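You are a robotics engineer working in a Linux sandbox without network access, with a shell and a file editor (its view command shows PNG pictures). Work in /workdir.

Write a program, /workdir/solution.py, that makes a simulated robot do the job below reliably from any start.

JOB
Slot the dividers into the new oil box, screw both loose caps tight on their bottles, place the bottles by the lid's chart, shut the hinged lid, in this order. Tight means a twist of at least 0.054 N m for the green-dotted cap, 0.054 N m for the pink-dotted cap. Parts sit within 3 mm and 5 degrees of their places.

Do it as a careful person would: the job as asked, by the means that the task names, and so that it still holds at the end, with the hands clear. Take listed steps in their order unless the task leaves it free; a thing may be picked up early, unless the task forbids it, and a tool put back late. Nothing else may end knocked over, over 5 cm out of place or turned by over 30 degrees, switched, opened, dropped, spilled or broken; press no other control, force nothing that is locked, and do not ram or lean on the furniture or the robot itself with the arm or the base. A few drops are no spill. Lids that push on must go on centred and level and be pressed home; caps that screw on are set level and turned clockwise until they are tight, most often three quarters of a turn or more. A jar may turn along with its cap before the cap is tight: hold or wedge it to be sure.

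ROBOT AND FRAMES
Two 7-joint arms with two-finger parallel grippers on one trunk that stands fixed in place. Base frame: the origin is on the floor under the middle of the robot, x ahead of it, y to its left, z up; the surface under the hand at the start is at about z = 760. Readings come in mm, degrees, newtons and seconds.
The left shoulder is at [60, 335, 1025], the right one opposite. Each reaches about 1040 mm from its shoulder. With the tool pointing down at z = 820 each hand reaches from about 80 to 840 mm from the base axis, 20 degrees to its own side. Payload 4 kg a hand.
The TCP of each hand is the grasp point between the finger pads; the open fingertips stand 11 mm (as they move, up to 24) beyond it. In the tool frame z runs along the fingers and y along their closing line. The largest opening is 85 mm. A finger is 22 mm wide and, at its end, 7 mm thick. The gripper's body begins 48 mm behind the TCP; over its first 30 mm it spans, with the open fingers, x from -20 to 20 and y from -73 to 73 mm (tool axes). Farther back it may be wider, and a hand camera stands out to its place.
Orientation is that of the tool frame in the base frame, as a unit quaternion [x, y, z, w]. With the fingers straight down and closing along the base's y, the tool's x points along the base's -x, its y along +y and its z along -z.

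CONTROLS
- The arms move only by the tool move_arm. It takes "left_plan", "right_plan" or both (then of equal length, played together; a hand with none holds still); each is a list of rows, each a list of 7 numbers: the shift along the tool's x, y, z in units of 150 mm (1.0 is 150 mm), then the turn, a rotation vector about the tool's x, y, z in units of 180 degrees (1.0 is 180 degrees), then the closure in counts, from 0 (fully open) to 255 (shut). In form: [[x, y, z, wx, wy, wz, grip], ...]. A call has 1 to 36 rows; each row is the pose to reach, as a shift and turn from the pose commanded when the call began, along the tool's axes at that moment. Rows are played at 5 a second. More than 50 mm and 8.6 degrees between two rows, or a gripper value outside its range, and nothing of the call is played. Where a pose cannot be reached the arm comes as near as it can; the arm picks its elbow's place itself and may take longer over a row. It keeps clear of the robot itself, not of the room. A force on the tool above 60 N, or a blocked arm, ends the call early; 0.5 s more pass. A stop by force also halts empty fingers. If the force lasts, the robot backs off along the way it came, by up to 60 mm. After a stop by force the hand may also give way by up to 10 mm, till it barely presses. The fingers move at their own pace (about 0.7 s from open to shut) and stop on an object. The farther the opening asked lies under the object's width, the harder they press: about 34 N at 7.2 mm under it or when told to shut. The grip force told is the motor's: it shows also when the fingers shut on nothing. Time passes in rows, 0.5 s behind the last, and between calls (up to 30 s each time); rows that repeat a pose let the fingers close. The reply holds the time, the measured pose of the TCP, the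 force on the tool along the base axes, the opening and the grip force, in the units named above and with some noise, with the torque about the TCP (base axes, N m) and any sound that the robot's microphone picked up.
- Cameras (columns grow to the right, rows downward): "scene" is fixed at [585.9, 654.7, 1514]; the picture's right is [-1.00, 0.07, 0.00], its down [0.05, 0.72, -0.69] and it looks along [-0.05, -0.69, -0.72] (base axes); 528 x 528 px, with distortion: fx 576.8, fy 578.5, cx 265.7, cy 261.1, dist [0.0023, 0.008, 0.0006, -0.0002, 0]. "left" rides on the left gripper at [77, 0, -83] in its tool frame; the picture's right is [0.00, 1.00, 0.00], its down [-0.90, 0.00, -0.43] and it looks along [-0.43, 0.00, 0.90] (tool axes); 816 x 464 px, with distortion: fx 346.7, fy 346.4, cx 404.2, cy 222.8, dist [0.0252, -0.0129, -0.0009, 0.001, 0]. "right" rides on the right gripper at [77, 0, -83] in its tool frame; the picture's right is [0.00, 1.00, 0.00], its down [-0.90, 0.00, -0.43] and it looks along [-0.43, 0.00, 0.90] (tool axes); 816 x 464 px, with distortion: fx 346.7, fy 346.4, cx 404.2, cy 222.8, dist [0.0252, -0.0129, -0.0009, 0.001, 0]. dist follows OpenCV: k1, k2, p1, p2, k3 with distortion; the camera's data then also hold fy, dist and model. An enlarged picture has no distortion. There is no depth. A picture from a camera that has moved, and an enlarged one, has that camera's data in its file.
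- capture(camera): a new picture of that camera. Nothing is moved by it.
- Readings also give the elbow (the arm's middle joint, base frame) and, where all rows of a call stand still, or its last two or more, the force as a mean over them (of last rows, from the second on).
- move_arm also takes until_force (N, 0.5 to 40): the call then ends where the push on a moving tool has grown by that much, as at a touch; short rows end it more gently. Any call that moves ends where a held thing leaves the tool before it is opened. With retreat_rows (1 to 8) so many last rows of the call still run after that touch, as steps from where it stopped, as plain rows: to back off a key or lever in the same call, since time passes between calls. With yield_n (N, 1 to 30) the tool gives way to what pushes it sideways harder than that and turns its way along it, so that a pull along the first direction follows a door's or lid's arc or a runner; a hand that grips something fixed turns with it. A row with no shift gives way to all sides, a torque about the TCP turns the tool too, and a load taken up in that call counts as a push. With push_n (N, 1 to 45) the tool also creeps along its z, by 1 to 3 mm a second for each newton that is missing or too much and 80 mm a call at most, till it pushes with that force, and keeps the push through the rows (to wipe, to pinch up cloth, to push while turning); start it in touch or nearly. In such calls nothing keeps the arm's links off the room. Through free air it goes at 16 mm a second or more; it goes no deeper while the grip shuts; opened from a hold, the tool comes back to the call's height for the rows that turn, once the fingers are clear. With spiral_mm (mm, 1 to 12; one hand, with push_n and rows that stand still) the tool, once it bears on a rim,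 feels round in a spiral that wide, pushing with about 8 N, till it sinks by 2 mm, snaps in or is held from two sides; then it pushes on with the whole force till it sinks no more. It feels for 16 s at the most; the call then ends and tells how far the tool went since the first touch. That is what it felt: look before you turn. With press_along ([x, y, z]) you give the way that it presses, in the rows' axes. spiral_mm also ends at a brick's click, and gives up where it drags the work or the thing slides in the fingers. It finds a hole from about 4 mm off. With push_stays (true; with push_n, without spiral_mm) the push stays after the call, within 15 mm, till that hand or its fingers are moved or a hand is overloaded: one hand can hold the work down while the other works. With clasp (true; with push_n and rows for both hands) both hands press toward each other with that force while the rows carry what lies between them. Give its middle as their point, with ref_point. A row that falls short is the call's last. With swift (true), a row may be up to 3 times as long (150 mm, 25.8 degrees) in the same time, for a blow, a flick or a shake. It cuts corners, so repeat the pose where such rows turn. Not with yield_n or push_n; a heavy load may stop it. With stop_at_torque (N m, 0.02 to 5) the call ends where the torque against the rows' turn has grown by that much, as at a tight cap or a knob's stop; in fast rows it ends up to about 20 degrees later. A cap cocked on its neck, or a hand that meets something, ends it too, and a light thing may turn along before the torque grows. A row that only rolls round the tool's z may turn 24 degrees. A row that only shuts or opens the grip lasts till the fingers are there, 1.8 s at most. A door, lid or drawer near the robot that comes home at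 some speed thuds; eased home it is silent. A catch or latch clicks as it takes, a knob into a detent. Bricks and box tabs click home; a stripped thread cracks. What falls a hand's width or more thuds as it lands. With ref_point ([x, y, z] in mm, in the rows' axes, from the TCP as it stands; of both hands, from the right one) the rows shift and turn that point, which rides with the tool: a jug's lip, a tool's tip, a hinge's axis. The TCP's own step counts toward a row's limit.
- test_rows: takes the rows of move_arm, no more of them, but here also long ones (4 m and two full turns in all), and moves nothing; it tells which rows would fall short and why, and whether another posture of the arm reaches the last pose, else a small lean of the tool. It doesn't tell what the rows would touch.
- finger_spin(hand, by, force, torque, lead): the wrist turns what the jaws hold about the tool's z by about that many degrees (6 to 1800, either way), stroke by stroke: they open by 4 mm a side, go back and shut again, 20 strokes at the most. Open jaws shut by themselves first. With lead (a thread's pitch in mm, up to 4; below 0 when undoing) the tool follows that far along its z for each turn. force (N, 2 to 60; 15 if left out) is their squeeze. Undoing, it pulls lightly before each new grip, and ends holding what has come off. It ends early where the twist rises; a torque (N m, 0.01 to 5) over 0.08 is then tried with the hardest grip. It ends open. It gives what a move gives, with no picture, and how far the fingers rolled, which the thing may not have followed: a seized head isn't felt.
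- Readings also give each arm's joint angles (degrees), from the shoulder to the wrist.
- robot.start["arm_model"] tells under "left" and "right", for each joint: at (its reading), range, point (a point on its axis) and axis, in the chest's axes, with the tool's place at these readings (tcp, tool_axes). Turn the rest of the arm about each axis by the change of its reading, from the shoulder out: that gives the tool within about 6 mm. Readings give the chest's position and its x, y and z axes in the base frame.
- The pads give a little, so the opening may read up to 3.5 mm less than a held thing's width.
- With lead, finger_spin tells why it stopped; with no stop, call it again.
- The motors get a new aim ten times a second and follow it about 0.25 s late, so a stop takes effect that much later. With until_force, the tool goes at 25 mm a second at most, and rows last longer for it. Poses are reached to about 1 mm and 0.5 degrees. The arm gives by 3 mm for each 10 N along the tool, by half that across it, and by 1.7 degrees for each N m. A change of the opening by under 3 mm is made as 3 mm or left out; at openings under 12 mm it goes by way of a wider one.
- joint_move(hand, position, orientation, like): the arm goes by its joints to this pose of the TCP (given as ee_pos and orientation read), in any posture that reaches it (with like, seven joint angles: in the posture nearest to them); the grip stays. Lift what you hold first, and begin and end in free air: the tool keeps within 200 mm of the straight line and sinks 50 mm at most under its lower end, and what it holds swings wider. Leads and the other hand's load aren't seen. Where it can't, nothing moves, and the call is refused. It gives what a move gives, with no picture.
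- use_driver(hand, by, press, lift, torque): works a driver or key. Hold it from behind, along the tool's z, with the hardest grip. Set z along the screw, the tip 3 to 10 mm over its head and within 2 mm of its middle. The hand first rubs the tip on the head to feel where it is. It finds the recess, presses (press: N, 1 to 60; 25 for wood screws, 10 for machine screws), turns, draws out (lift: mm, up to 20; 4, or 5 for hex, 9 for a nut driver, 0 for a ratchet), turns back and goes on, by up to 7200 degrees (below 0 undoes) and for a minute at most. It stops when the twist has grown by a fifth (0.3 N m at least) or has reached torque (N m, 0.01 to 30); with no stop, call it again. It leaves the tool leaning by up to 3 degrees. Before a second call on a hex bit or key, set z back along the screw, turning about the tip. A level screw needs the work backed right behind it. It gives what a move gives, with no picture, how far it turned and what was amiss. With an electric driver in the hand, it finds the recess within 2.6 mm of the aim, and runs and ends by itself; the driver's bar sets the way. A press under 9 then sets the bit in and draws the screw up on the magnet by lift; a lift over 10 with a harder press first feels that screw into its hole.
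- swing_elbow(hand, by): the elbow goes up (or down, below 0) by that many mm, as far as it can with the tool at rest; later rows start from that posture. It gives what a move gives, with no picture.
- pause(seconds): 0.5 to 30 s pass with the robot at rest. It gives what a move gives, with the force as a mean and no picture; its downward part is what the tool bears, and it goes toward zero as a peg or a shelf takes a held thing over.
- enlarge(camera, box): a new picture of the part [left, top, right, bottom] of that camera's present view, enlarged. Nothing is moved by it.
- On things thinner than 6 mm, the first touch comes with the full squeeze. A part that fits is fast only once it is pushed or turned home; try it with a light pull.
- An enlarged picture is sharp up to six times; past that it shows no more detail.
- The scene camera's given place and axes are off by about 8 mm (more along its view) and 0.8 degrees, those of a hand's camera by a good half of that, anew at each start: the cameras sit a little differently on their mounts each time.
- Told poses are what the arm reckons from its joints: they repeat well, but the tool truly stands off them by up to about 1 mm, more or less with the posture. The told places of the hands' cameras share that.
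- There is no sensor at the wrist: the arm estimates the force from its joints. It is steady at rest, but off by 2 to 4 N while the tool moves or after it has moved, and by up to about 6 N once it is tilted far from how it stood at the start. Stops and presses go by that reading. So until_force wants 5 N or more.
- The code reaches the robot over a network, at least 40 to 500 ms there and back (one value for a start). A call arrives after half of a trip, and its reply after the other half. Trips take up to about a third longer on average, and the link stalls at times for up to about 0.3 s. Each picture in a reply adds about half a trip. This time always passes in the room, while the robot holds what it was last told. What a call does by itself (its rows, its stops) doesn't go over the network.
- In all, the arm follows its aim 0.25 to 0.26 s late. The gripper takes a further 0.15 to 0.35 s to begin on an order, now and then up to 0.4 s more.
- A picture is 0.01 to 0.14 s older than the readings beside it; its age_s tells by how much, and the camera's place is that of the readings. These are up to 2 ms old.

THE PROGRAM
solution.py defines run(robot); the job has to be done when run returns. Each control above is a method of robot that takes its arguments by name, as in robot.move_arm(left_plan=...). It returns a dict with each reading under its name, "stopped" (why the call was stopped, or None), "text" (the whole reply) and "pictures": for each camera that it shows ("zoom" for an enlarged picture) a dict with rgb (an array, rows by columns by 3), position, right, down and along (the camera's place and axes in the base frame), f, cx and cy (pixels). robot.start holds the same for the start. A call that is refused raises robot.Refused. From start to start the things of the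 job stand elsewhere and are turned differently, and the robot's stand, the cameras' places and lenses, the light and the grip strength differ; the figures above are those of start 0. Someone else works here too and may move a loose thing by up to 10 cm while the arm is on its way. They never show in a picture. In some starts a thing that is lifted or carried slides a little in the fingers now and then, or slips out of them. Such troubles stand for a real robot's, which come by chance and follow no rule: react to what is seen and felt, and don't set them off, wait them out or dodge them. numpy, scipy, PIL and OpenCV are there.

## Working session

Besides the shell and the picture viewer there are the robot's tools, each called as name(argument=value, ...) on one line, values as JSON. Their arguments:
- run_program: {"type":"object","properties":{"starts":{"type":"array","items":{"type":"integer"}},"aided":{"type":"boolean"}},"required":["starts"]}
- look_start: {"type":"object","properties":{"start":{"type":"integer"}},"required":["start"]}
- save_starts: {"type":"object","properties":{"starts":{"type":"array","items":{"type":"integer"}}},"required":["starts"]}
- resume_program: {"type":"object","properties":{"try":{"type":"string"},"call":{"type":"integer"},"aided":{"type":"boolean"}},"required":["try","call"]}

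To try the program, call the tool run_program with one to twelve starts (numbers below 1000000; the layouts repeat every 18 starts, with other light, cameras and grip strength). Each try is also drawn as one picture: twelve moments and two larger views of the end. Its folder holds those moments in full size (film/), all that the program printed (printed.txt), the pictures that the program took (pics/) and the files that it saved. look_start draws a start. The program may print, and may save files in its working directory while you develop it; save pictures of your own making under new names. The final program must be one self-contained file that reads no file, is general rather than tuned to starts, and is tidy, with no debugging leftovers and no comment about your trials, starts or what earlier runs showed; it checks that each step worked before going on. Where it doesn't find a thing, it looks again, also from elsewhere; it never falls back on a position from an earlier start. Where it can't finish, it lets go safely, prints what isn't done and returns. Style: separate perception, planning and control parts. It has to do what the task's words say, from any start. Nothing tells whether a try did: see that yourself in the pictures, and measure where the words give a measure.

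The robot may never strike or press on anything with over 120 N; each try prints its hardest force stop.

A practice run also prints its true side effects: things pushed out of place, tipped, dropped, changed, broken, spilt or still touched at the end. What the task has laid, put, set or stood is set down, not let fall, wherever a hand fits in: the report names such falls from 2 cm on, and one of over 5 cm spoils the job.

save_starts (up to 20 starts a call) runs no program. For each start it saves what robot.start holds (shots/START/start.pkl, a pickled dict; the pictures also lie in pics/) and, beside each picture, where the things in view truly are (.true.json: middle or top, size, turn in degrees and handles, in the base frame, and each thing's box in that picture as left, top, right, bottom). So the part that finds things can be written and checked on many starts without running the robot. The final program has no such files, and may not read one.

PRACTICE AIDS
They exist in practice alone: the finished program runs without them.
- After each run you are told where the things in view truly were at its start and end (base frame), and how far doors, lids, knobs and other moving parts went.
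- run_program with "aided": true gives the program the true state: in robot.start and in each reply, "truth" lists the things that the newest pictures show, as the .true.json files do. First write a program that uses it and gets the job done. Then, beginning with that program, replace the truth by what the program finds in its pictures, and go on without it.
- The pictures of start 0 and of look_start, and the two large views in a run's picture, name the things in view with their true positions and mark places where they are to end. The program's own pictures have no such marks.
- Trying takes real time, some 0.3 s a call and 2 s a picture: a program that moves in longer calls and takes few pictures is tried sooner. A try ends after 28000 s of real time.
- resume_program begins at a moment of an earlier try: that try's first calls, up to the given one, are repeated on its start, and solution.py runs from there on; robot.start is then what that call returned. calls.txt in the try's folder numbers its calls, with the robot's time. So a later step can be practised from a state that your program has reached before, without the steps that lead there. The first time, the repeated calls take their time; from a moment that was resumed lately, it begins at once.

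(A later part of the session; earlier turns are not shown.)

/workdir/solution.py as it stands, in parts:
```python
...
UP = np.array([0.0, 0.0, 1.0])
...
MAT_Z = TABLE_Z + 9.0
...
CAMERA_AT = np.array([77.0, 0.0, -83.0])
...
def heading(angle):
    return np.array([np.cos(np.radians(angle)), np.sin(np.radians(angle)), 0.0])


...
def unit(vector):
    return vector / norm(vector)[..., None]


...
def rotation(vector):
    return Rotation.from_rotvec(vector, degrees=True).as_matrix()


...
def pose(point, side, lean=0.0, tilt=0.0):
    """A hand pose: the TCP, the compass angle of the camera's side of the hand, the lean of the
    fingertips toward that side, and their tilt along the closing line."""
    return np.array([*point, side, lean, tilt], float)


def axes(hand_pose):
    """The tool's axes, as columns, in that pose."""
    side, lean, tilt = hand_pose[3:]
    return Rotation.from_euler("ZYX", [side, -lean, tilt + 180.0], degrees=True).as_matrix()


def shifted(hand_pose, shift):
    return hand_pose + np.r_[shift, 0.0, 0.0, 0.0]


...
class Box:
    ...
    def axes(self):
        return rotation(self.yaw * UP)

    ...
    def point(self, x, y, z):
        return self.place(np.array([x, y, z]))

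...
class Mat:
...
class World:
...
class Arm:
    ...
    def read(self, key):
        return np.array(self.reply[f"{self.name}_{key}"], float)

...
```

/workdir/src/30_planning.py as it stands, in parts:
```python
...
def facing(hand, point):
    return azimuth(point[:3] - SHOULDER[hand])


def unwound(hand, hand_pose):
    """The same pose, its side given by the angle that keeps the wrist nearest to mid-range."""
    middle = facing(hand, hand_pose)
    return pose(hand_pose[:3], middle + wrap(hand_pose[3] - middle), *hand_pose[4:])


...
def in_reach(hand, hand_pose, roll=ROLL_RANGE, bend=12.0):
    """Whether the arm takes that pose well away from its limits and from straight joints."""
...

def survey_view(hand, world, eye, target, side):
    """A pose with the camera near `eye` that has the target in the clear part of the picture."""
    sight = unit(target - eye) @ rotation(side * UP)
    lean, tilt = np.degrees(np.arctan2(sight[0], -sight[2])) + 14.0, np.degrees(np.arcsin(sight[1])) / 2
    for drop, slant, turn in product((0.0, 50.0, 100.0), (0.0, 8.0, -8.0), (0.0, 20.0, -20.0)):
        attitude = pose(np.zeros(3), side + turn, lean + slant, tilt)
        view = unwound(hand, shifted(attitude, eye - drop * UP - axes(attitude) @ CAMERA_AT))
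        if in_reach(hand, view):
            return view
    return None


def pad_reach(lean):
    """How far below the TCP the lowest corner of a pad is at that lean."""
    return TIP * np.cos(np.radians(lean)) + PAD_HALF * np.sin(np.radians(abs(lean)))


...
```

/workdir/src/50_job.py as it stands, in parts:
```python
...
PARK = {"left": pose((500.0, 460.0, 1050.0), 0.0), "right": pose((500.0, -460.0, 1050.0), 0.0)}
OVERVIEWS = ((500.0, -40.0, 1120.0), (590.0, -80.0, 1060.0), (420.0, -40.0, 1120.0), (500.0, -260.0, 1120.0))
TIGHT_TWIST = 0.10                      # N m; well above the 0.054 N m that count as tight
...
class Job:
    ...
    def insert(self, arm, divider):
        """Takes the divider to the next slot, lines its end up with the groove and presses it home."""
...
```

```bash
            arm.travel(world, view_pose, 85.0)
            views.append(arm.look(world.box.point(0.0, 0.0, RIM_Z), 160.0))
        arm.camera.mount = np.zeros(6)
        arm.camera.grey = np.nanmedian([grey_of_mat(view, world.box) for view in views], axis=0)
        box = fit_box(views, world.box, calibrate=True)
        if box is None:
            raise Setback("the views of the box do not agree")
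        world.box = box
        return views

    def check_box(self, view):
        box = locate_box(view, self.world.box)
        if box is None:
            raise Setback("the box is not where it was")
        self.world.box = box

    def survey_dividers(self, arm):
        """Looks from two sides, and from more while dividers are missing."""
        world, views = self.world, []
        for x, y in ((-130.0, -190.0), (110.0, -190.0), (-10.0, -100.0), (-10.0, -290.0)):
            view_pose = survey_view(arm.name, world, world.box.point(x, y, MAT_Z + 360.0),
                                    world.box.point(-10.0, -170.0, MAT_Z), 90.0)
            if view_pose is not None:
                arm.travel(world, view_pose, 0.0)
                views.append(arm.look())
                world.box = locate_box(views[-1], world.box) or world.box
            if len(views) > 1:
                world.dividers, world.holders = find_dividers(views, world)
                if len(world.dividers) == 4 - world.seated:
                    return

    def survey_items(self, arm):
        """Looks from two places, and from more until nine bottles and their caps are counted."""
        world, views = self.world, []
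        places = [(-30.0, 30.0, 0.0), (-30.0, 290.0, 0.0), (-190.0, 200.0, 90.0), (-90.0, 400.0, 0.0),
                  (70.0, 170.0, 0.0), (-90.0, -90.0, 0.0)]
        for x, y, side in places:
            middle = world.box.point(-40.0, 0.5 * y + 80.0, MAT_Z + 30.0)
            view_pose = survey_view(arm.name, world, world.box.point(x, y, MAT_Z + 470.0), middle, side)
            if view_pose is not None:
                arm.travel(world, view_pose, 0.0)
                whole = arm.look()
                world.box = locate_box(whole, world.box) or world.box
                views.append(Mosaic([arm.look(middle + s * 85.0 * heading(side), 270.0) for s in (-1.0, 1.0)] + [whole]))
            if len(views) > 1:
                world.items = find_items(views, world)
                name_items(world.items, self.chart)
                kinds = [item.kind for item in world.items]
                if len(kinds) - kinds.count("cap") == 9 and kinds.count("cap") == kinds.count("open"):
                    return
        raise Setback("not all bottles and caps are in sight")

    def look_at_chart(self, arm):
        box = self.world.box
        middle = box.lid_point(LID_OPEN, CHART_ROWS[1], 0.0, CHART_DEPTH)
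        for turn, lean, distance in ((-170.0, -28.0, 290.0), (-150.0, -20.0, 330.0), (170.0, -35.0, 260.0)):
            view_pose = reachable_viewpoint(arm.name, self.world, middle, box.yaw + turn, lean, distance)
            if view_pose is not None:
                arm.travel(self.world, view_pose, 85.0)
                self.chart = read_chart(arm.look(middle, 140.0), box)
                if self.chart is not None:
                    return
        raise Setback("the chart cannot be read")

    def look_closely(self, arm, item):
        """Corrects the item's place from near by."""
        found = fit_item([arm.look(item.top, 55.0)], item, 7.0)
        if found is None:
            raise Setback("the thing is not where it was")
        item.base, item.axis = found.base, found.axis

    # ---- handling ------------------------------------------------------------------

    def park(self, arm):
        if self.world.box is None:
            arm.move([PARK[arm.name]])
        elif norm(arm.pose - PARK[arm.name]) > 20.0:
            arm.travel(self.world, PARK[arm.name])
            arm.unfold()

    def other(self, arm):
        return self.right if arm is self.left else self.left

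    def take(self, arm, item, grasp, width=None):
        """Looks at the item from just above, grasps and lifts it. Gives the grasp as it was made."""
        width = width or 2 * (NECK_RADIUS if item.kind == "open" else CAP_RADIUS)
        arm.travel(self.world, raised(grasp, HOVER), width + jaw_clearance(self.world, item))
        planned = replace(item)
        self.look_closely(arm, item)
        grasp = moved_with(grasp, planned, item)
        arm.move([raised(grasp, 22.0)])
        if arm.lower(grasp) > 2.0:
            raise Setback("the fingers came down on something")
        arm.grasp(item_shape(item), width)
        arm.look(item.top, 40.0)
        arm.move([raised(arm.pose, 50.0)], shift=15.0)
        return arm.origin

    def put(self, arm, item, down, extra=JAW_CLEARANCE, hover=14.0):
        """Carries the held item over the pose, sets it down by touch and lets go."""
        arm.travel(self.world, raised(down, hover), without=item)
        if arm.lower(raised(down, -2.5)) > 11.5:
            raise Setback("the thing met something before it was down")
        arm.release(extra)

    def lay_elsewhere(self, arm, item):
        up, down = plan_to_lay_elsewhere(arm.name, self.world, item)
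        spot = down[:3] + axes(down) @ in_tool(up, item.middle)
        grasp = self.take(arm, item, up, 2 * item.radius)
        self.put(arm, item, delivery(grasp, item.middle, spot, down[3], 0.0))
        arm.rise(40.0)

    def stand_up(self, arm, item):
        for up, down in plans_to_stand_up(arm.name, self.world, item)[:12]:
            if arm.can_follow([raised(up, 90.0), up, raised(up, 90.0), raised(down, 60.0), down]):
                break
        else:
            return self.lay_elsewhere(arm, item)
        spot = down[:3] + axes(down) @ in_tool(up, item.base)
        grasp = self.take(arm, item, up)
        self.put(arm, item, delivery(grasp, item.base, spot, *down[3:5]))
        item.base, item.axis = spot, UP
        arm.move([shifted(arm.pose, 25.0 * UP - 25.0 * axes(arm.pose)[:, 2])])
        self.park(arm)

    def set_aside(self, arm, item, spot):
        up, down = plan_transfer(arm.name, self.world, item, spot)
        grasp = self.take(arm, item, up)
        self.put(arm, item, delivery(grasp, item.base, spot, *down[3:5]))
        item.base = spot
        arm.rise(30.0)

    def put_in_cell(self, arm, bottle):
        world, over_rim = self.world, RIM_Z - FLOOR_Z + 10.0
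        up, down = plan_transfer(arm.name, world, bottle, world.box.cell(bottle.number))
        grasp = self.take(arm, bottle, up)
        for _ in range(3):
            cell = world.box.cell(bottle.number)
            arm.travel(world, raised(delivery(grasp, bottle.base, cell, *down[3:5]), over_rim + 18.0), without=bottle)
            self.check_box(arm.look())
            if norm(world.box.cell(bottle.number) - cell) < 5.0:
                break
        cell = world.box.cell(bottle.number)
        down = delivery(grasp, bottle.base, cell, *down[3:5])
        arm.move([raised(down, over_rim)])
        if arm.lower(raised(down, -2.5)) > 11.5:
            raise Setback("the bottle met something on its way into the cell")
        arm.release(JAW_CLEARANCE / 2)
        bottle.base = cell
        arm.rise(30.0)

    def take_divider(self, arm, divider, slot):
        """Grasps and lifts a standing divider. Gives the middle of its top in the tool frame."""
        up = plan_divider(arm.name, self.world, divider, slot)
        arm.travel(self.world, raised(up, HOVER), 24.0)
        found = fit_divider([arm.look()], [divider], 6.0)
        if found is None:
            raise Setback("the divider is not where it was")
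        up = grasp_divider(found, up[3] + wrap(found.yaw - divider.yaw), up[4])
        arm.move([raised(up, 18.0)])
        if arm.lower(up) > 2.0:
            raise Setback("the fingers came down on something")
        arm.grasp(divider_shape(found), DIVIDER_THICKNESS)
        arm.move([raised(arm.pose, 50.0)], shift=15.0)
        return in_tool(arm.origin, found.top) * [1, 0, 1], up[4]

    def insert(self, arm, divider):
        """Takes the divider to the next slot, lines its end up with the groove and presses it home."""
        world, depth = self.world, RIM_Z - FLOOR_Z
        held, lean = self.take_divider(arm, divider, world.box.slots()[world.seated])

        def seated(along, above):
            slot = world.box.slots()[world.seated]
            attitude = pose(slot.top + along * heading(slot.yaw) + above * UP, slot.yaw, lean)
            return unwound(arm.name, shifted(attitude, -axes(attitude) @ held))

        for nudge in (0.0, -0.9, 0.9, -1.8, 1.8):
            arm.travel(world, seated(25.0, depth + 22.0), without=divider)
            self.check_box(arm.look())
            now = arm.measured()
            top, along = now[:3] + axes(now) @ held, heading(now[3])
            offset = end_offset(arm.look(top + divider.length / 2 * along - 20.0 * UP, 35.0), top, along, divider.length)
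            held = held + (offset or 0.0) * along @ axes(now)
            arm.travel(world, seated(nudge, depth + 22.0), without=divider)
            arm.move([seated(nudge, depth + 9.0)])
            if arm.lower(seated(nudge, depth - 10.0), 5.0, 2.5) < 2.0:
                break
            arm.rise(22.0)
        else:
            raise Setback("the divider does not find its grooves")
        if arm.lower(seated(nudge, -1.5), 8.0) > 10.5:
            raise Setback("the divider did not go in")
        arm.release(9.0)
        arm.rise(28.0)
        world.dividers.remove(divider)

    def press_divider(self, arm):
        """Presses on the next slot's divider. Tells whether there is one, all the way down."""
        slot = self.world.box.slots()[self.world.seated]
        return abs(arm.feel_height(slot.top, arm.pose[3], arm.pose[4], 10.0)) < 2.5

    def screw_on(self, arm, cap, bottle):
        """Sets the cap on the neck and runs it down, pressing the bottle onto the mat meanwhile."""
        grasp = self.take(arm, cap, plan_cap_grasp(arm.name, self.world, cap))
        side = facing(arm.name, bottle.base) + STROKE / 2

        def seated():
            return delivery(grasp, cap.base, bottle.base + CAP_REST * UP, side, 0.0)

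        arm.travel(self.world, raised(seated(), 50.0), without=cap)
        self.look_closely(arm, bottle)
        arm.move([raised(seated(), 18.0)])
        if arm.lower(raised(seated(), -6.0)) > 12.0 or not arm.reply["stopped"]:
            raise Setback("the cap did not come to rest on the neck")
        self.world.items.remove(cap)
        bottle.kind, arm.load = "bottle", None
        arm.roll(STROKE, 12.0, push_n=10.0)
        arm.release(JAW_CLEARANCE)
        arm.rise(20.0)
        arm.roll(-STROKE, 22.0)
        arm.move([raised(grasp_from_above(bottle, side, 0.0), 15.0)])
        arm.lower(grasp_from_above(bottle, side, 0.0))
        arm.grasp(item_shape(bottle), 2 * CAP_RADIUS)
        arm.roll(STROKE, 12.0, push_n=10.0)
        arm.release(JAW_CLEARANCE)
        arm.rise(40.0)

    def tighten(self, bottle):
        """The right hand holds the bottle while the left one turns the cap up to its twist."""
        left, right = self.left, self.right
        up, down = plan_transfer(left.name, self.world, bottle, bottle.base, leans=(0.0,))
        for station, waiting, hold in plans_to_hold(self.world, bottle, up):
            if right.can_follow([raised(waiting, 100.0), waiting, hold]):
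                break
        else:
            raise Setback("no way to hold the bottle")
        self.park(left)
        right.move([raised(waiting, 100.0), waiting], 45.0)
        grasp = self.take(left, bottle, up)
        hanging = station[:3] + axes(station) @ (in_tool(grasp, bottle.base) * [1, 0, 1])
        left.travel(self.world, station, without=bottle)
        try:
            right.move([hold], shift=15.0)
            right.grasp(hanging[None], 2 * BODY_RADIUS)
            if any(left.spin(360.0, TIGHT_TWIST, THREAD_PITCH) for _ in range(2)):
                self.loose.discard(bottle.number)
            left.move([station])
            left.grasp(item_shape(replace(bottle, base=hanging)), 2 * CAP_RADIUS)
            left.origin = grasp
        finally:
            right.release(20.0)
            right.move([waiting])
        self.put(left, bottle, grasp)
        left.rise(30.0)
        self.park(right)
        if bottle.number in self.loose:
            raise Setback("the cap did not come up to its twist")

    def swing_lid(self):
        box = self.world.box
        for arm, side in product((self.left, self.right) if box.centre[1] > 0 else (self.right, self.left), (90.0, -90.0)):
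            path = lid_path(box, side, 25.0 if arm is self.left else -25.0)
            poses = [p for p, _ in path]
            above = shifted(poses[0], -45.0 * axes(poses[0])[:, 2])
            if arm.can_follow([above] + poses[::8] + poses[-1:]):
                break
        else:
            raise Setback("the lid is out of reach")
        self.park(self.other(arm))
        arm.travel(self.world, above, 85.0)
        arm.move(poses[:1], shift=10.0)
        for start in range(1, len(path), 30):
            if not arm.play(*zip(*path[start:start + 30]), until_force=15.0):
                raise Setback("the lid met something")
        self.world.lid = 0.0
        arm.move([shifted(arm.pose, -30.0 * axes(arm.pose)[:, 2] + 10.0 * UP)])
        return arm

    def let_go(self, arm):
        """After a setback: puts back what the hand holds, opens it and takes it out of the way."""
        arm.resync()
        if arm.load is not None and arm.width > 1.0:
            with suppress(Setback):
                arm.rise(50.0)
                arm.move([raised(arm.origin, max(60.0, arm.pose[2] - arm.origin[2])), raised(arm.origin, 45.0)])
                arm.lower(raised(arm.origin, -2.5))
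        if 1.0 < arm.width < 30.0 and arm.opening < arm.width - 1.0:
            arm.release(JAW_CLEARANCE / 2)
        arm.load = None
        with suppress(Setback, self.robot.Refused):
            if arm.pose[2] < 950.0:
                arm.rise(70.0)
            self.park(arm)

    # ---- the steps: each call does one piece and tells whether the step is complete ----

    def get_ready(self):
        left, right = self.left, self.right
        self.park(left)
        views = [self.find_box(right)]
        views += self.calibrate(right)
        mat = find_mat(views, self.world.box)
        if mat is None:
            raise Setback("the mat is not in sight")
        self.world.mat = mat
        self.park(right)
        self.calibrate(left)
        self.look_at_chart(left)
        self.park(left)
        return True

    def slot_dividers(self):
        world, arm = self.world, self.right
        self.survey_dividers(arm)
        while world.seated < 4:
            fitting = [d for d in world.dividers if d.length == world.box.slots()[world.seated].length]
            if not fitting:
                raise Setback("no divider for the next slot stands ready")
            self.insert(arm, fitting[0])
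            if not self.press_divider(arm):
                raise Setback("the divider is not all the way down")
            world.seated += 1
        self.park(arm)
        return True

    def cap_bottles(self):
        world, arm = self.world, self.left
        self.survey_items(arm)
        self.loose |= {item.number for item in world.items if item.kind == "open"}
        if not self.loose:
            return True
        bottle = next(item for item in world.items if item.kind != "cap" and item.number == min(self.loose))
        if not bottle.upright:
            self.stand_up(arm, bottle)
        elif bottle.kind == "bottle":
            self.tighten(bottle)
        elif not room_to_turn(world, bottle, bottle.base):
            self.set_aside(arm, bottle, next(spot for spot in free_spots(world, bottle) if room_to_turn(world, bottle, spot)))
        else:
            cap = min((item for item in world.items if item.kind == "cap"),
                      key=lambda cap: (cap.number != bottle.number, cap.upright))
            if cap.upright:
                self.screw_on(arm, cap, bottle)
            else:
                self.stand_up(arm, cap)
        return False

    def place_bottles(self):
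        world, arm = self.world, self.left
        self.survey_items(arm)
        waiting = [item for item in world.items if norm(item.base - world.box.cell(item.number)) > PLACED_WITHIN]
        if not waiting:
            return True

        def blocked(bottle):
            return any(norm(other.base - world.box.cell(bottle.number)) < 20.0 for other in waiting if other is not bottle)

        bottle = min(waiting, key=lambda item: (not world.box.holds(item.base), item.lying, item.base[1]))
        if bottle.lying:
            self.stand_up(arm, bottle)
        elif blocked(bottle):
            self.set_aside(arm, bottle, free_spots(world, bottle)[0])
        else:
            self.put_in_cell(arm, bottle)
        return False

    def shut_lid(self):
        arm = self.swing_lid()
        front = self.world.box.lid_point(0.0, LID_LENGTH - 20.0, 0.0, LID_DEPTH)
        side = facing(arm.name, front)
        arm.travel(self.world, pose(front + 60.0 * UP, side), 0.0)
        if not abs(arm.feel_height(front, side, 0.0, 8.0)) < 2.5:
            raise Setback("the lid is not down on the rim")
        return True

    def work_at(self, step):
        setbacks = 0
        for _ in range(30):
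            try:
                if step():
                    return
            except (Setback, self.robot.Refused) as trouble:
                print("Setback:", trouble)
                for arm in (self.left, self.right):
                    self.let_go(arm)
                setbacks += 1
                if setbacks == SETBACKS_PER_STEP:
                    break
        raise Unfinished


def run(robot):
    job = Job(robot)
    steps = [("finding the box and reading its chart", job.get_ready), ("slotting the dividers", job.slot_dividers),
             ("screwing the caps tight", job.cap_bottles), ("placing the bottles", job.place_bottles),
             ("shutting the lid", job.shut_lid)]
    with suppress(Unfinished):
        while steps:
            job.work_at(steps[0][1])
            print("Done:", steps.pop(0)[0])
    for arm in (job.left, job.right):
        job.let_go(arm)
    for name, _ in steps:
        print("Not done:", name)
EOF
sed -i 's/^from dataclasses import/from contextlib import suppress\nfrom dataclasses import/' src/00_head.py
cat > dev/spy.py <<'EOF'


import pickle, sys, time, traceback
class Spy:
    def __init__(s,robot):
        s.r=robot; s.start=robot.start; s.Refused=robot.Refused; s.truth=robot.start.get('truth'); s.prev=None; s.shots=[]; s.t=0; s.n=0
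    def __getattr__(s,name):
        f=getattr(s.r,name)
        def call(**kw):
            s.n+=1; r=f(**kw)
            if r.get('truth'): s.truth=r['truth']
            h='left' if 'left_plan' in kw or kw.get('hand')=='left' else 'right'
            extra=[l for l in r['text'].split('\n') if not l.startswith(('left','right','time_s','chest'))]
            opts={k:v for k,v in kw.items() if 'plan' not in k}
            if name=='test_rows': print('  test',h,r['text'][:200])
            elif h+'_ee_pos' in r:
                s.t=r['time_s']
                e=Rotation.from_quat(r[h+'_orientation']).as_euler('ZYX',degrees=True)
                print(' ',h[0],s.n,name[:4],len(kw.get(h+'_plan',[])),opts or '',r[h+'_ee_pos'],'%.0f %.0f %.0f'%(e[0],-e[1],wrap(e[2]-180)),'F',r[h+'_force'],'w',r[h+'_gripper_width'],round(r[h+'_finger_force']),'J',np.round(r[h+'_joint angles']).astype(int).tolist(),'t',r['time_s'],extra or '')
            if s.truth and h+'_ee_pos' in r and name!='test_rows':
                wd=r[h+'_gripper_width']; Rm=Rotation.from_quat(r[h+'_orientation']).as_matrix(); pp=np.array(r[h+'_ee_pos'])
                if 1<wd<27 and r[h+'_finger_force']>10:
                    c=[t for t in s.truth if 'yaw' in t and (('divider' in t['name'])==(wd<5))]
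                    t=min(c,key=lambda t:norm(np.array(t['centre'])-pp-Rm[:,2]*(27 if wd<5 else 30))) if c else None
                    if t: print('      H'+'ELD',h[0],t['name'],((np.array(t['centre'])-pp)@Rm).round(1).tolist(),'tilt',t['tilt'])
            if s.truth:
                now={}
                for t in s.truth:
                    k=t['name']
                    while k in now: k+='+'
                    now[k]=(t['centre'],t.get('yaw',t.get('now')),t.get('tilt'))
                if s.prev:
                    for k,v in now.items():
                        p=s.prev.get(k)
                        if p is None or norm(np.array(v[0])-p[0])>1.5 or abs(wrap(v[1]-p[1]))>3 or abs((v[2] or 0)-(p[2] or 0))>1.5:
                            print('      TRUE',k,*v); s.prev[k]=v
                else: s.prev=now
            return r
        return call
def _fmt(x):
    if isinstance(x,Item): return '%s#%s%s%s'%(x.kind,x.number,x.base.round(1).tolist(),'' if x.upright else ' ax%.0f'%azimuth(x.axis) if x.lying else ' INV')
    if isinstance(x,Divider): return 'div%.0f%s@%.1f'%(x.length,x.top.round(1).tolist(),x.yaw)
    if isinstance(x,Box): return 'box%s@%.2f'%(x.centre.round(1).tolist(),x.yaw)
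    if isinstance(x,Mat): return 'mat%s%s@%.1f'%(x.centre.round(1).tolist(),x.half.round(1).tolist(),x.yaw)
    if isinstance(x,Arm): return x.name
    if isinstance(x,(list,tuple)): return '['+' '.join(map(_fmt,x))+']'
    if isinstance(x,(float,np.ndarray)): return str(np.round(x,2).tolist())
    return '' if isinstance(x,(View,Mosaic,World)) else str(x)
_look=Arm.look
def look(self,target=None,half=None):
    v=_look(self,target,half); p=dict(v.picture); p['rgb']=cv2.imencode('.png',p['rgb'])[1]
    fs=[f.name for f in traceback.extract_stack() if f.name not in('<listcomp>','look','w')]
    spy=self.robot; spy.shots.append(dict(tag=fs[-1],hand=self.name,pic=p,truth=spy.truth,pose=self.measured(),width=self.width,target=target,t=spy.t,mount=self.camera.mount.copy(),grey=self.camera.grey.copy(),box=JOB[0].world.box and (JOB[0].world.box.centre,JOB[0].world.box.yaw),mat=JOB[0].world.mat and vars(JOB[0].world.mat)))
    print('  shot',len(spy.shots)-1,fs[-1]); return v
Arm.look=look
def _trace_method(cls,name,before=True,after=None):
    f=getattr(cls,name)
    def w(self,*a,**k):
        if before: print('==',name,*map(_fmt,a))
        r=f(self,*a,**k)
        if after: print('=>',name,after(self,a,r))
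        return r
    setattr(cls,name,w)
for _n in ('insert','screw_on','tighten','stand_up','lay_elsewhere','set_aside','put_in_cell','swing_lid','let_go','turn_over'):
    if hasattr(Job,_n): _trace_method(Job,_n)
_trace_method(Job,'calibrate',False,lambda s,a,r:_fmt([a[0],len(r),a[0].camera.mount,a[0].camera.grey,s.world.box]))
_trace_method(Job,'look_closely',False,lambda s,a,r:_fmt(a[1]))
_trace_method(Arm,'feel_height',False,lambda s,a,r:_fmt(r))
def _trace_fn(name,show=lambda a,r:_fmt(r)):
    f=globals()[name]
    def w(*a,**k):
        t=time.process_time(); r=f(*a,**k); print('=>',name,show(a,r),'%.1fs'%(time.process_time()-t)); return r
    globals()[name]=w
for _n in ('locate_box','find_mat','read_chart','find_dividers','fit_divider','end_offset'): _trace_fn(_n)
_trace_fn('find_items',lambda a,r:len(r))
_trace_fn('name_items',lambda a,r:_fmt(sorted(a[0],key=lambda i:(i.kind,i.number or 0))))
JOB=[]
_init=Job.__init__
def _new(self,robot): _init(self,robot); JOB.append(self)
Job.__init__=_new
_run=run
def run(robot):
    spy=Spy(robot); t=time.process_time()
    try: (globals().get('experiment') or _run)(spy)
    except Exception: traceback.print_exc(file=sys.stdout)
    pickle.dump(spy.shots,open('shots.pkl','wb'))
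    print(' '*3100); print('END t',spy.t,'cpu %.0f'%(time.process_time()-t))
EOF
cat > dev/exp_look.py <<'EOF'

def experiment(robot):
    j=Job(robot); j.get_ready(); j.survey_dividers(j.right)
    w=j.world
    for d in w.dividers[:2]:
        up=plan_divider('right',w,d,w.box.slots()[0 if d.length==LONG else 2]); j.right.travel(w,raised(up,HOVER),24.); fit_divider([j.right.look()],[d],6.)
    j.park(j.right)
    with suppress(Setback): j.survey_items(j.left)
    for it in sorted(w.items,key=lambda i:(i.upright,i.kind=='bottle'))[:7]:
        try:
            if it.upright: g=plan_transfer('left',w,it,it.base)[0] if it.kind!='cap' else plan_cap_grasp('left',w,it)
            else:
                p=plans_to_stand_up('left',w,it); g=p[0][0] if p else plan_to_lay_elsewhere('left',w,it)[0]
            j.left.travel(w,raised(g,HOVER),33.); j.look_closely(j.left,it)
        except Setback as e: print('Setback',_fmt(it),e)
EOF
cat > build.sh <<'EOF'
#!/bin/bash
# ./build.sh        final program;  ./build.sh spy [exp]   with logging
cd /workdir
cat src/00_head.py src/20_perception.py src/30_planning.py src/40_control.py src/50_job.py > solution.py
for f in "$@"; do cat dev/$f.py >> solution.py; done
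python -m py_compile solution.py && wc -l solution.py
EOF
./build.sh spy exp_look; python - <<'EOF'
import sys; sys.path.insert(0,'/workdir')
from solution import *
for bx,by in((490,-70),(490,130),(640,-70),(640,130),(540,-20)):
    b=Box(np.array([bx,by],float),0.); w=World(b,Mat(b.centre,np.full(2,500.),0))
    print(bx,by,[len(list(calibration_views(h,w))) for h in('left','right')])
    print('  ',[None if v is None else v.round().astype(int).tolist() for v in [survey_view('right',w,b.point(x,y,MAT_Z+360),b.point(-10,-170,MAT_Z),90.) for x,y in((-130.0, -190.0), (110.0, -190.0), (-10.0, -100.0), (-10.0, -290.0))]])
    print('  ',[None if v is None else v.round().astype(int).tolist() for v in [survey_view('left',w,b.point(x,y,MAT_Z+470),b.point(-40,.5*y+80,MAT_Z+30),s) for x,y,s in[(-30.0, 30.0, 0.0), (-30.0, 290.0, 0.0), (-190.0, 200.0, 90.0), (-90.0, 400.0, 0.0),(70.0, 170.0, 0.0), (-90.0, -90.0, 0.0)]]])
    m=b.lid_point(108,68,0,41); print('  ',[None if v is None else v.round().astype(int).tolist() for v in [reachable_viewpoint('left',w,m,*a) for a in ((-170.0, -28.0, 290.0), (-150.0, -20.0, 330.0), (170.0, -35.0, 260.0))]])
print([in_reach('right',unwound('right',pose(p,180.))) for p in OVERVIEWS])
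a=axes(pose(np.zeros(3),0,0,10)); print(a[:,2])
EOF
```

```text
1869 solution.py
490 -70 [6, 6]
   [[384, -288, 972, 110, 25, -9], [587, -309, 1028, 90, 17, 9], [480, -243, 1042, 90, 3, 0], [480, -380, 1018, 90, 32, 0]]
   [[403, -34, 1141, 0, 13, 4], None, [333, 79, 1144, 110, 11, -9], None, [483, 100, 1156, 0, 0, 0], [357, -149, 1135, 0, 20, 8]]
   [[492, -92, 1001, -170, -28, 0], [500, -137, 1045, -150, -20, 0], [503, -50, 970, -190, -35, 0]]
490 130 [6, 6]
   [[384, -88, 972, 110, 25, -9], [587, -109, 1028, 90, 17, 9], [480, -43, 1042, 90, 3, 0], [480, -180, 1018, 90, 32, 0]]
   [[392, 142, 1050, 20, 5, 4], None, None, None, [483, 300, 1156, 0, 0, 0], [355, 36, 1135, 20, 20, 8]]
   [[492, 108, 1001, -170, -28, 0], [500, 63, 1045, -150, -20, 0], None]
640 -70 [6, 6]
   [[523, -309, 1028, 90, 17, -9], [726, -288, 972, 70, 25, 9], [630, -243, 1042, 90, 3, 0], [630, -380, 1018, 90, 32, 0]]
   [[559, -15, 1141, -20, 13, 4], [553, 214, 1141, 0, 13, -4], [464, 71, 1144, 90, 11, -9], [492, 339, 1042, -20, 12, -8], [645, 100, 1096, 0, 8, 0], [513, -134, 1135, -20, 20, 8]]
   [[642, -92, 1001, -170, -28, 0], [606, -103, 1019, -150, -28, 14], [653, -50, 970, -190, -35, 0]]
640 130 [6, 6]
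   [[523, -109, 1028, 90, 17, -9], [726, -88, 922, 70, 25, 9], [605, -38, 1042, 70, 3, 0], [630, -180, 1018, 90, 32, 0]]
   [[553, 166, 1141, 0, 13, 4], [553, 414, 1141, 0, 13, -4], [483, 279, 1144, 110, 11, -9], [507, 519, 1135, 0, 20, -8], [645, 300, 1146, 0, 8, 0], [507, 51, 1135, 0, 20, 8]]
   [[642, 108, 1001, -170, -28, 0], [650, 63, 1045, -150, -20, 0], None]
540 -20 [6, 6]
   [[434, -238, 1022, 110, 25, -9], [637, -259, 1028, 90, 17, 9], [530, -193, 1042, 90, 3, 0], [530, -330, 1018, 90, 32, 0]]
   [[453, 16, 1141, 0, 13, 4], None, [383, 129, 1144, 110, 11, -9], None, [533, 150, 1156, 0, 0, 0], [407, -99, 1135, 0, 20, 8]]
   [[542, -42, 1001, -170, -28, 0], [550, -87, 1045, -150, -20, 0], [553, 0, 970, -190, -35, 0]]
[True, True, True, False]
[ 0.          0.17364818 -0.98480775]
```

```bash
cd /workdir; python - <<'EOF'
s=open('src/30_planning.py').read()
a=s.index('def survey_view'); b=s.index('def pad_reach')
s=s[:a]+'''def survey_view(hand, eye, target, side):
    """A pose with the camera near `eye` that has the target in the clear part of the picture."""
    changes = product((0.0, 40.0, 80.0, 120.0), (0.0, 40.0, 80.0), (0.0, 20.0, -20.0))
    for out, drop, turn in sorted(changes, key=lambda change: change[0] + 1.5 * change[1] + 2.5 * abs(change[2])):
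        camera = eye + out * heading(facing(hand, eye)) - drop * UP
        sight = unit(target - camera) @ rotation((side + turn) * UP)
        attitude = pose(np.zeros(3), side + turn, np.degrees(np.arctan2(sight[0], -sight[2])) + 14.0,
                        np.degrees(np.arcsin(sight[1])) / 2)
        view = unwound(hand, shifted(attitude, camera - axes(attitude) @ CAMERA_AT))
        if in_reach(hand, view):
            return view
    return None


'''+s[b:]
open('src/30_planning.py','w').write(s)
s=open('src/50_job.py').read()
s=s.replace("survey_view(arm.name, world, ","survey_view(arm.name, ")
s=s.replace("(500.0, -260.0, 1120.0))","(560.0, -220.0, 1080.0))")
open('src/50_job.py','w').write(s)
EOF
./build.sh spy exp_look; python - <<'EOF'
import sys; sys.path.insert(0,'/workdir')
from solution import *
for bx,by in((490,-70),(490,130),(640,-70),(540,-20)):
    b=Box(np.array([bx,by],float),0.); w=World(b,Mat(b.centre,np.full(2,500.),0))
    print('  ',[None if v is None else v.round().astype(int).tolist() for v in [survey_view('right',b.point(x,y,MAT_Z+360),b.point(-10,-170,MAT_Z),90.) for x,y in((-130.0, -190.0), (110.0, -190.0), (-10.0, -100.0), (-10.0, -290.0))]])
    print('  ',[None if v is None else v.round().astype(int).tolist() for v in [survey_view('left',b.point(x,y,MAT_Z+470),b.point(-40,.5*y+80,MAT_Z+30),s) for x,y,s in[(-30.0, 30.0, 0.0), (-30.0, 290.0, 0.0), (-190.0, 200.0, 90.0), (-90.0, 400.0, 0.0),(70.0, 170.0, 0.0), (-90.0, -90.0, 0.0)]]])
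print([in_reach('right',unwound('right',pose(p,180.))) for p in OVERVIEWS], [unwound('right',pose(p,180.))[3] for p in OVERVIEWS])
EOF
```

```text
1871 solution.py
   [[477, -288, 1031, 90, 13, 0], [587, -309, 1028, 90, 17, 9], [480, -243, 1042, 90, 3, 0], [480, -380, 1018, 90, 32, 0]]
   [[403, -34, 1141, 0, 13, 4], [464, 194, 1152, 0, 3, -3], [341, 51, 1140, 90, 15, -8], None, [483, 100, 1156, 0, 0, 0], [357, -149, 1135, 0, 20, 8]]
   [[426, -70, 1036, 90, 9, -5], [587, -109, 1028, 90, 17, 9], [480, -43, 1042, 90, 3, 0], [480, -180, 1018, 90, 32, 0]]
   [[461, 137, 1152, 0, 3, 6], [465, 429, 1153, 0, 3, -5], [443, 271, 1143, 110, 11, -1], [410, 555, 1144, 0, 11, -10], [483, 300, 1156, 0, 0, 0], [380, 27, 1139, 0, 17, 9]]
   [[523, -309, 1028, 90, 17, -9], None, [630, -243, 1042, 90, 3, 0], [630, -380, 1018, 90, 32, 0]]
   [[554, -14, 1144, -20, 10, 4], [553, 214, 1141, 0, 13, -4], [464, 71, 1144, 90, 11, -9], [537, 319, 1139, 0, 15, -8], None, [504, -129, 1100, -20, 15, 9]]
   [[490, -240, 1031, 90, 13, -4], [637, -259, 1028, 90, 17, 9], [530, -193, 1042, 90, 3, 0], [530, -330, 1018, 90, 32, 0]]
   [[453, 16, 1141, 0, 13, 4], [516, 254, 1153, 0, 3, -3], [396, 106, 1141, 90, 14, -7], [500, 382, 1150, 0, 5, -8], [533, 150, 1156, 0, 0, 0], [407, -99, 1135, 0, 20, 8]]
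[True, True, True, False] [np.float64(180.0), np.float64(180.0), np.float64(180.0), np.float64(179.99999999999997)]
```

```bash
cd /workdir; sed -i 's/changes = product((0.0, 40.0, 80.0, 120.0),/changes = product((0.0, -40.0, 40.0, 80.0, 120.0),/; s/key=lambda change: change\[0\] + 1.5/key=lambda change: abs(change[0]) + 1.5/' src/30_planning.py; sed -i 's/(560.0, -220.0, 1080.0))/(540.0, -180.0, 1080.0))/' src/50_job.py; ./build.sh spy exp_look
```

```text
1871 solution.py
```

run_program(starts=[198,199,203], aided=true)

```text
start 198: the program ran to its end; ended at 79 s after 34 calls; force stops 0; side effects: none; picture: runs/016_start198/film.png
truly, at the start (base frame, mm): long divider middle [660.0, -215.0, 785.0], turned -90.0 degrees; short divider middle [560.0, -215.0, 785.0], turned -90.0 degrees; long divider middle [610.0, -215.0, 785.0], turned -90.0 degrees; short divider middle [510.0, -215.0, 785.0], turned -90.0 degrees; patchouli oil bottle middle [600.0, 163.0, 799.0], turned -115.0 degrees; lime oil bottle middle [540.0, 105.0, 797.0], turned -78.0 degrees; clove oil bottle middle [660.0, 105.0, 799.0], turned -91.0 degrees; jasmine oil bottle middle [660.0, 221.0, 799.0], turned -104.0 degrees; chamomile oil bottle middle [608.0, 297.0, 773.0], turned -6.0 degrees; rose oil bottle middle [540.0, 159.0, 797.0], turned -80.0 degrees; pepper oil bottle middle [600.0, 101.0, 799.0], turned -93.0 degrees; mandarin oil bottle middle [544.0, 299.0, 772.0], turned 173.0 degrees; juniper oil bottle middle [660.0, 159.0, 799.0], turned -69.0 degrees; green-dotted cap middle [432.0, 130.0, 770.0], turned -97.0 degrees; pink-dotted cap middle [495.0, 183.0, 778.0], turned -113.0 degrees; hinged lid middle [703.0, -20.0, 868.0], turned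 to 108.0 degrees (shut 0.0, open 108.0)
truly, at the end (base frame, mm): long divider middle [660.0, -215.0, 785.0], turned -90.0 degrees; short divider middle [560.0, -215.0, 785.0], turned -90.0 degrees; long divider middle [610.0, -215.0, 785.0], turned -90.0 degrees; short divider middle [510.0, -215.0, 785.0], turned -90.0 degrees; patchouli oil bottle middle [600.0, 163.0, 799.0], turned -115.0 degrees; lime oil bottle middle [540.0, 105.0, 797.0], turned -78.0 degrees; clove oil bottle middle [660.0, 105.0, 799.0], turned -91.0 degrees; jasmine oil bottle middle [660.0, 221.0, 799.0], turned -104.0 degrees; chamomile oil bottle middle [608.0, 297.0, 773.0], turned -6.0 degrees; rose oil bottle middle [540.0, 159.0, 797.0], turned -80.0 degrees; pepper oil bottle middle [600.0, 101.0, 799.0], turned -93.0 degrees; mandarin oil bottle middle [544.0, 299.0, 772.0], turned 173.0 degrees; juniper oil bottle middle [660.0, 159.0, 799.0], turned -69.0 degrees; green-dotted cap middle [432.0, 130.0, 770.0], turned -97.0 degrees; pink-dotted cap middle [495.0, 183.0, 778.0], turned -113.0 degrees; hinged lid middle [703.0, -20.0, 868.0], turned to 108.0 degrees (shut 0.0, open 108.0)
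truly, parts that move: hinged lid turns from 0 (shut) to 108 (open) degrees: 108 at the start, 108 to 108 on the way, 108 at the end
                                                                                                                                                                                                                                                                                                                                                                                                                                                                                                                                                                                                                                                                                                                                                                                                                                                                                                                                                                                                                                                                                                                                                                                                                                                                                                                                                                                                                                                                                                                                                                                                                                                                                                                                                                                                                                                                                                                                                                                                                                                                                                                                                                                                                                                                                                                                                          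                                                                                                                                                                                                                        
END t 78.2 cpu 6

start 199: the program ran to its end; ended at 105 s after 49 calls; force stops 0; side effects: none; picture: runs/016_start199/film.png
truly, at the start (base frame, mm): long divider middle [560.0, -265.0, 785.0], turned -90.0 degrees; short divider middle [460.0, -265.0, 785.0], turned -90.0 degrees; long divider middle [510.0, -265.0, 785.0], turned -90.0 degrees; short divider middle [410.0, -265.0, 785.0], turned -90.0 degrees; patchouli oil bottle middle [500.0, 113.0, 799.0], turned -115.0 degrees; lime oil bottle middle [440.0, 55.0, 797.0], turned -78.0 degrees; clove oil bottle middle [560.0, 55.0, 799.0], turned -91.0 degrees; jasmine oil bottle middle [560.0, 171.0, 799.0], turned -104.0 degrees; chamomile oil bottle middle [541.0, 253.0, 772.0], turned -177.0 degrees; rose oil bottle middle [402.0, 100.0, 797.0], turned -25.0 degrees; pepper oil bottle middle [500.0, 51.0, 799.0], turned -93.0 degrees; mandarin oil bottle middle [462.0, 203.0, 799.0], turned -41.0 degrees; juniper oil bottle middle [560.0, 109.0, 799.0], turned -69.0 degrees; green-dotted cap middle [384.0, 12.0, 778.0], turned -172.0 degrees; pink-dotted cap middle [352.0, 105.0, 778.0], turned -176.0 degrees; hinged lid middle [603.0, -70.0, 868.0], turned to 108.0 degrees (shut 0.0, open 108.0)
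truly, at the end (base frame, mm): long divider middle [560.0, -265.0, 785.0], turned -90.0 degrees; short divider middle [460.0, -265.0, 785.0], turned -90.0 degrees; long divider middle [510.0, -265.0, 785.0], turned -90.0 degrees; short divider middle [410.0, -265.0, 785.0], turned -90.0 degrees; patchouli oil bottle middle [500.0, 113.0, 799.0], turned -115.0 degrees; lime oil bottle middle [440.0, 55.0, 797.0], turned -78.0 degrees; clove oil bottle middle [560.0, 55.0, 799.0], turned -91.0 degrees; jasmine oil bottle middle [560.0, 171.0, 799.0], turned -104.0 degrees; chamomile oil bottle middle [541.0, 253.0, 772.0], turned -177.0 degrees; rose oil bottle middle [402.0, 100.0, 797.0], turned -25.0 degrees; pepper oil bottle middle [500.0, 51.0, 799.0], turned -93.0 degrees; mandarin oil bottle middle [462.0, 203.0, 799.0], turned -41.0 degrees; juniper oil bottle middle [560.0, 109.0, 799.0], turned -69.0 degrees; green-dotted cap middle [384.0, 12.0, 778.0], turned -172.0 degrees; pink-dotted cap middle [352.0, 105.0, 778.0], turned -176.0 degrees; hinged lid middle [603.0, -70.0, 868.0], turned to 108.0 degrees (shut 0.0, open 108.0)
truly, parts that move: hinged lid turns from 0 (shut) to 108 (open) degrees: 108 at the start, 108 to 108 on the way, 108 at the end
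                                                                                                                                                                                                                                                                                                                                                                                                                                                                                                                                                                                                                                                                                                                                                                                                                                                                                                                                                                                                                                                                                                                                                                                                                                                                                                                                                                                                                                                                                                                                                                                                                                                                                                                                                                                                                                                                                                                                                                                                                                                                                                                                                                                                                                                                                                                                                                                                                                                                                                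                                                                                 
END t 103.9 cpu 9

start 203: the program ran to its end; ended at 64 s after 33 calls; force stops 0; side effects: none; picture: runs/016_start203/film.png
truly, at the start (base frame, mm): long divider middle [710.0, -165.0, 785.0], turned -90.0 degrees; short divider middle [610.0, -165.0, 785.0], turned -90.0 degrees; long divider middle [660.0, -165.0, 785.0], turned -90.0 degrees; short divider middle [560.0, -165.0, 785.0], turned -90.0 degrees; patchouli oil bottle middle [650.0, 213.0, 799.0], turned -115.0 degrees; lime oil bottle middle [587.0, 140.0, 797.0], turned -163.0 degrees; clove oil bottle middle [710.0, 155.0, 799.0], turned -91.0 degrees; jasmine oil bottle middle [730.0, 343.0, 772.0], turned -1.0 degrees; chamomile oil bottle middle [651.0, 298.0, 799.0], turned -112.0 degrees; rose oil bottle middle [590.0, 209.0, 797.0], turned -80.0 degrees; pepper oil bottle middle [637.0, 171.0, 799.0], turned -1.0 degrees; mandarin oil bottle middle [567.0, 303.0, 799.0], turned 28.0 degrees; juniper oil bottle middle [704.0, 223.0, 799.0], turned -116.0 degrees; green-dotted cap middle [504.0, 127.0, 778.0], turned -27.0 degrees; pink-dotted cap middle [475.0, 236.0, 770.0], turned 88.0 degrees; hinged lid middle [753.0, 30.0, 868.0], turned to 108.0 degrees (shut 0.0, open 108.0)
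truly, at the end (base frame, mm): long divider middle [710.0, -165.0, 785.0], turned -90.0 degrees; short divider middle [610.0, -165.0, 785.0], turned -90.0 degrees; long divider middle [660.0, -165.0, 785.0], turned -90.0 degrees; short divider middle [560.0, -165.0, 785.0], turned -90.0 degrees; patchouli oil bottle middle [650.0, 213.0, 799.0], turned -115.0 degrees; lime oil bottle middle [587.0, 140.0, 797.0], turned -163.0 degrees; clove oil bottle middle [710.0, 155.0, 799.0], turned -91.0 degrees; jasmine oil bottle middle [730.0, 343.0, 772.0], turned -1.0 degrees; chamomile oil bottle middle [651.0, 298.0, 799.0], turned -112.0 degrees; rose oil bottle middle [590.0, 209.0, 797.0], turned -80.0 degrees; pepper oil bottle middle [637.0, 171.0, 799.0], turned -1.0 degrees; mandarin oil bottle middle [567.0, 303.0, 799.0], turned 28.0 degrees; juniper oil bottle middle [704.0, 223.0, 799.0], turned -116.0 degrees; green-dotted cap middle [504.0, 127.0, 778.0], turned -27.0 degrees; pink-dotted cap middle [475.0, 236.0, 770.0], turned 88.0 degrees; hinged lid middle [753.0, 30.0, 868.0], turned to 108.0 degrees (shut 0.0, open 108.0)
truly, parts that move: hinged lid turns from 0 (shut) to 108 (open) degrees: 108 at the start, 108 to 108 on the way, 108 at the end
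                                                                                                                                                                                                                                                                                                                                                                                                                                                                                                                                                                                                                                                                                                                                                                                                                                                                                                                                                                                                                                                                                                                                                                                                                                                                                                                                                                                                                                                                                                                                                                                                                                                                                                                                                                                                                                                                                                                                                                                                                                                                                                                                                                                                                                                                                                                                                                                                                                                                                                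                                                                                  
END t 63.8 cpu 4
```

```bash
cd /workdir; for r in runs/016*; do echo $r; grep -vE '^  [lrs]|^ *$' $r/printed.txt | cut -c1-700; done
```

```text
runs/016_start198
=> calibrate [right 6 [1.79, -2.61, -2.33, -0.4, 0.41, -0.0] [127.29, 128.71, 124.76] box[589.9, -20.4]@-0.20]
=> find_mat mat[575.9, -19.4][278.0, 129.0]@90.0 1.2s
=> calibrate [left 6 [-3.3, 1.63, 4.14, 0.19, 0.03, -0.69] [124.61, 132.58, 136.08] box[588.0, -21.0]@-0.03]
Traceback (most recent call last):
  File "solution.py", line 1853, in run
    try: (globals().get('experiment') or _run)(spy)
         ~~~~~~~~~~~~~~~~~~~~~~~~~~~~~~~~~~~~~^^^^^
  File "solution.py", line 1859, in experiment
    j=Job(robot); j.get_ready(); j.survey_dividers(j.right)
                  ~~~~~~~~~~~^^
  File "solution.py", line 1673, in get_ready
    self.look_at_chart(left)
    ~~~~~~~~~~~~~~~~~~^^^^^^
  File "solution.py", line 1424, in look_at_chart
    arm.travel(self.world, view_pose, 85.0)
    ~~~~~~~~~~^^^^^^^^^^^^^^^^^^^^^^^^^^^^^
  File "solution.py", line 1302, in travel
    self.move(route(Obstacles(world, without), shape, self.pose, goal), opening)
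    ~~~~~~~~~^^^^^^^^^^^^^^^^^^^^^^^^^^^^^^^^^^^^^^^^^^^^^^^^^^^^^^^^^^^^^^^^^^^
  File "solution.py", line 1242, in move
    if self.follow(goals, opening, **options):
       ~~~~~~~~~~~^^^^^^^^^^^^^^^^^^^^^^^^^^^
  File "solution.py", line 1230, in follow
    arrived = self.play(poses[:count], [opening] * count, **options)
  File "solution.py", line 1202, in play
    self.send(self.rows(poses, openings), **options)
    ~~~~~~~~~^^^^^^^^^^^^^^^^^^^^^^^^^^^^^^^^^^^^^^^
  File "solution.py", line 1198, in send
    self.reply = self.robot.move_arm(**{f"{self.name}_plan": rows}, **options)
                 ~~~~~~~~~~~~~~~~~~~^^^^^^^^^^^^^^^^^^^^^^^^^^^^^^^^^^^^^^^^^^
  File "solution.py", line 1779, in call
    s.n+=1; r=f(**kw)
              ~^^^^^^
Refused: row 1 steps farther than a row can; nothing moved
END t 78.2 cpu 6
runs/016_start199
=> calibrate [right 6 [-4.8, -3.53, 4.15, 0.17, 0.31, 0.18] [97.54, 109.28, 116.6] box[490.4, -69.4]@0.09]
=> find_mat mat[476.7, -67.6][278.0, 129.8]@90.6 1.2s
=> calibrate [left 6 [-2.79, 1.77, 5.18, -0.15, -0.3, -0.06] [102.07, 108.04, 112.54] box[489.0, -70.0]@-0.05]
=> read_chart [[0.75, 1.649999976158142, 1.649999976158142], [2.440000057220459, 1.340000033378601, 0.6100000143051147], [0.6399999856948853, 0.6000000238418579, 0.6200000047683716], [2.5, 1.659999966621399, 1.9700000286102295], [0.8299999833106995, 1.2200000286102295, 2.069999933242798], [2.2899999618530273, 1.8700000047683716, 0.5799999833106995], [1.940000057220459, 0.8299999833106995, 0.8100000023841858], [1.0399999618530273, 1.7000000476837158, 0.8500000238418579], [1.1699999570846558, 0.8299999833106995, 1.4600000381469727]] 0.1s
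=> locate_box None 1.9s
=> locate_box None 1.9s
=> fit_divider div122[560.2, -264.5, 801.0]@90.0 0.1s
=> fit_divider div122[509.9, -264.5, 801.0]@90.0 0.1s
=> fit_divider div113[461.4, -265.2, 801.0]@90.0 0.1s
=> fit_divider div113[411.3, -265.1, 801.0]@89.8 0.1s
=> find_dividers [[div122[560.2, -264.5, 801.0]@90.0 div122[509.9, -264.5, 801.0]@90.0 div113[461.4, -265.2, 801.0]@90.0 div113[411.3, -265.1, 801.0]@89.8] [div80[560.2, -265.1, 801.0]@90.0 div80[511.2, -265.1, 801.0]@90.0 div80[461.7, -265.6, 801.0]@90.0 div80[412.6, -265.5, 801.0]@90.8]] 0.6s
=> fit_divider div122[559.6, -265.2, 801.0]@90.0 0.0s
=> fit_divider div122[509.6, -265.5, 801.0]@90.0 0.0s
=> locate_box box[489.0, -69.7]@-0.25 0.0s
Traceback (most recent call last):
  File "solution.py", line 1853, in run
    try: (globals().get('experiment') or _run)(spy)
         ~~~~~~~~~~~~~~~~~~~~~~~~~~~~~~~~~~~~~^^^^^
  File "solution.py", line 1864, in experiment
    with suppress(Setback): j.survey_items(j.left)
                            ~~~~~~~~~~~~~~^^^^^^^^
  File "solution.py", line 1406, in survey_items
    arm.travel(world, view_pose, 0.0)
    ~~~~~~~~~~^^^^^^^^^^^^^^^^^^^^^^^
  File "solution.py", line 1302, in travel
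    self.move(route(Obstacles(world, without), shape, self.pose, goal), opening)
              ~~~~~^^^^^^^^^^^^^^^^^^^^^^^^^^^^^^^^^^^^^^^^^^^^^^^^^^^
  File "solution.py", line 882, in route
    way = [start] + corners + [goal]
                    ^^^^^^^
UnboundLocalError: cannot access local variable 'corners' where it is not associated with a value
END t 103.9 cpu 9
runs/016_start203
=> calibrate [right 6 [-6.03, -1.05, 8.4, -0.84, 0.32, 0.29] [116.62, 120.44, 115.42] box[639.5, 29.5]@-0.11]
=> find_mat mat[624.5, 30.5][278.0, 130.0]@90.0 1.3s
=> calibrate [left 6 [6.25, 1.35, -3.96, -0.27, 0.07, -0.15] [125.74, 131.14, 129.41] box[637.8, 29.9]@-0.09]
Traceback (most recent call last):
  File "solution.py", line 1853, in run
    try: (globals().get('experiment') or _run)(spy)
         ~~~~~~~~~~~~~~~~~~~~~~~~~~~~~~~~~~~~~^^^^^
  File "solution.py", line 1859, in experiment
    j=Job(robot); j.get_ready(); j.survey_dividers(j.right)
                  ~~~~~~~~~~~^^
  File "solution.py", line 1673, in get_ready
    self.look_at_chart(left)
    ~~~~~~~~~~~~~~~~~~^^^^^^
  File "solution.py", line 1424, in look_at_chart
    arm.travel(self.world, view_pose, 85.0)
    ~~~~~~~~~~^^^^^^^^^^^^^^^^^^^^^^^^^^^^^
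  File "solution.py", line 1302, in travel
    self.move(route(Obstacles(world, without), shape, self.pose, goal), opening)
    ~~~~~~~~~^^^^^^^^^^^^^^^^^^^^^^^^^^^^^^^^^^^^^^^^^^^^^^^^^^^^^^^^^^^^^^^^^^^
  File "solution.py", line 1242, in move
    if self.follow(goals, opening, **options):
       ~~~~~~~~~~~^^^^^^^^^^^^^^^^^^^^^^^^^^^
  File "solution.py", line 1230, in follow
    arrived = self.play(poses[:count], [opening] * count, **options)
  File "solution.py", line 1202, in play
    self.send(self.rows(poses, openings), **options)
    ~~~~~~~~~^^^^^^^^^^^^^^^^^^^^^^^^^^^^^^^^^^^^^^^
  File "solution.py", line 1198, in send
    self.reply = self.robot.move_arm(**{f"{self.name}_plan": rows}, **options)
                 ~~~~~~~~~~~~~~~~~~~^^^^^^^^^^^^^^^^^^^^^^^^^^^^^^^^^^^^^^^^^^
  File "solution.py", line 1779, in call
    s.n+=1; r=f(**kw)
              ~^^^^^^
Refused: row 1 steps farther than a row can; nothing moved
END t 63.8 cpu 4
```

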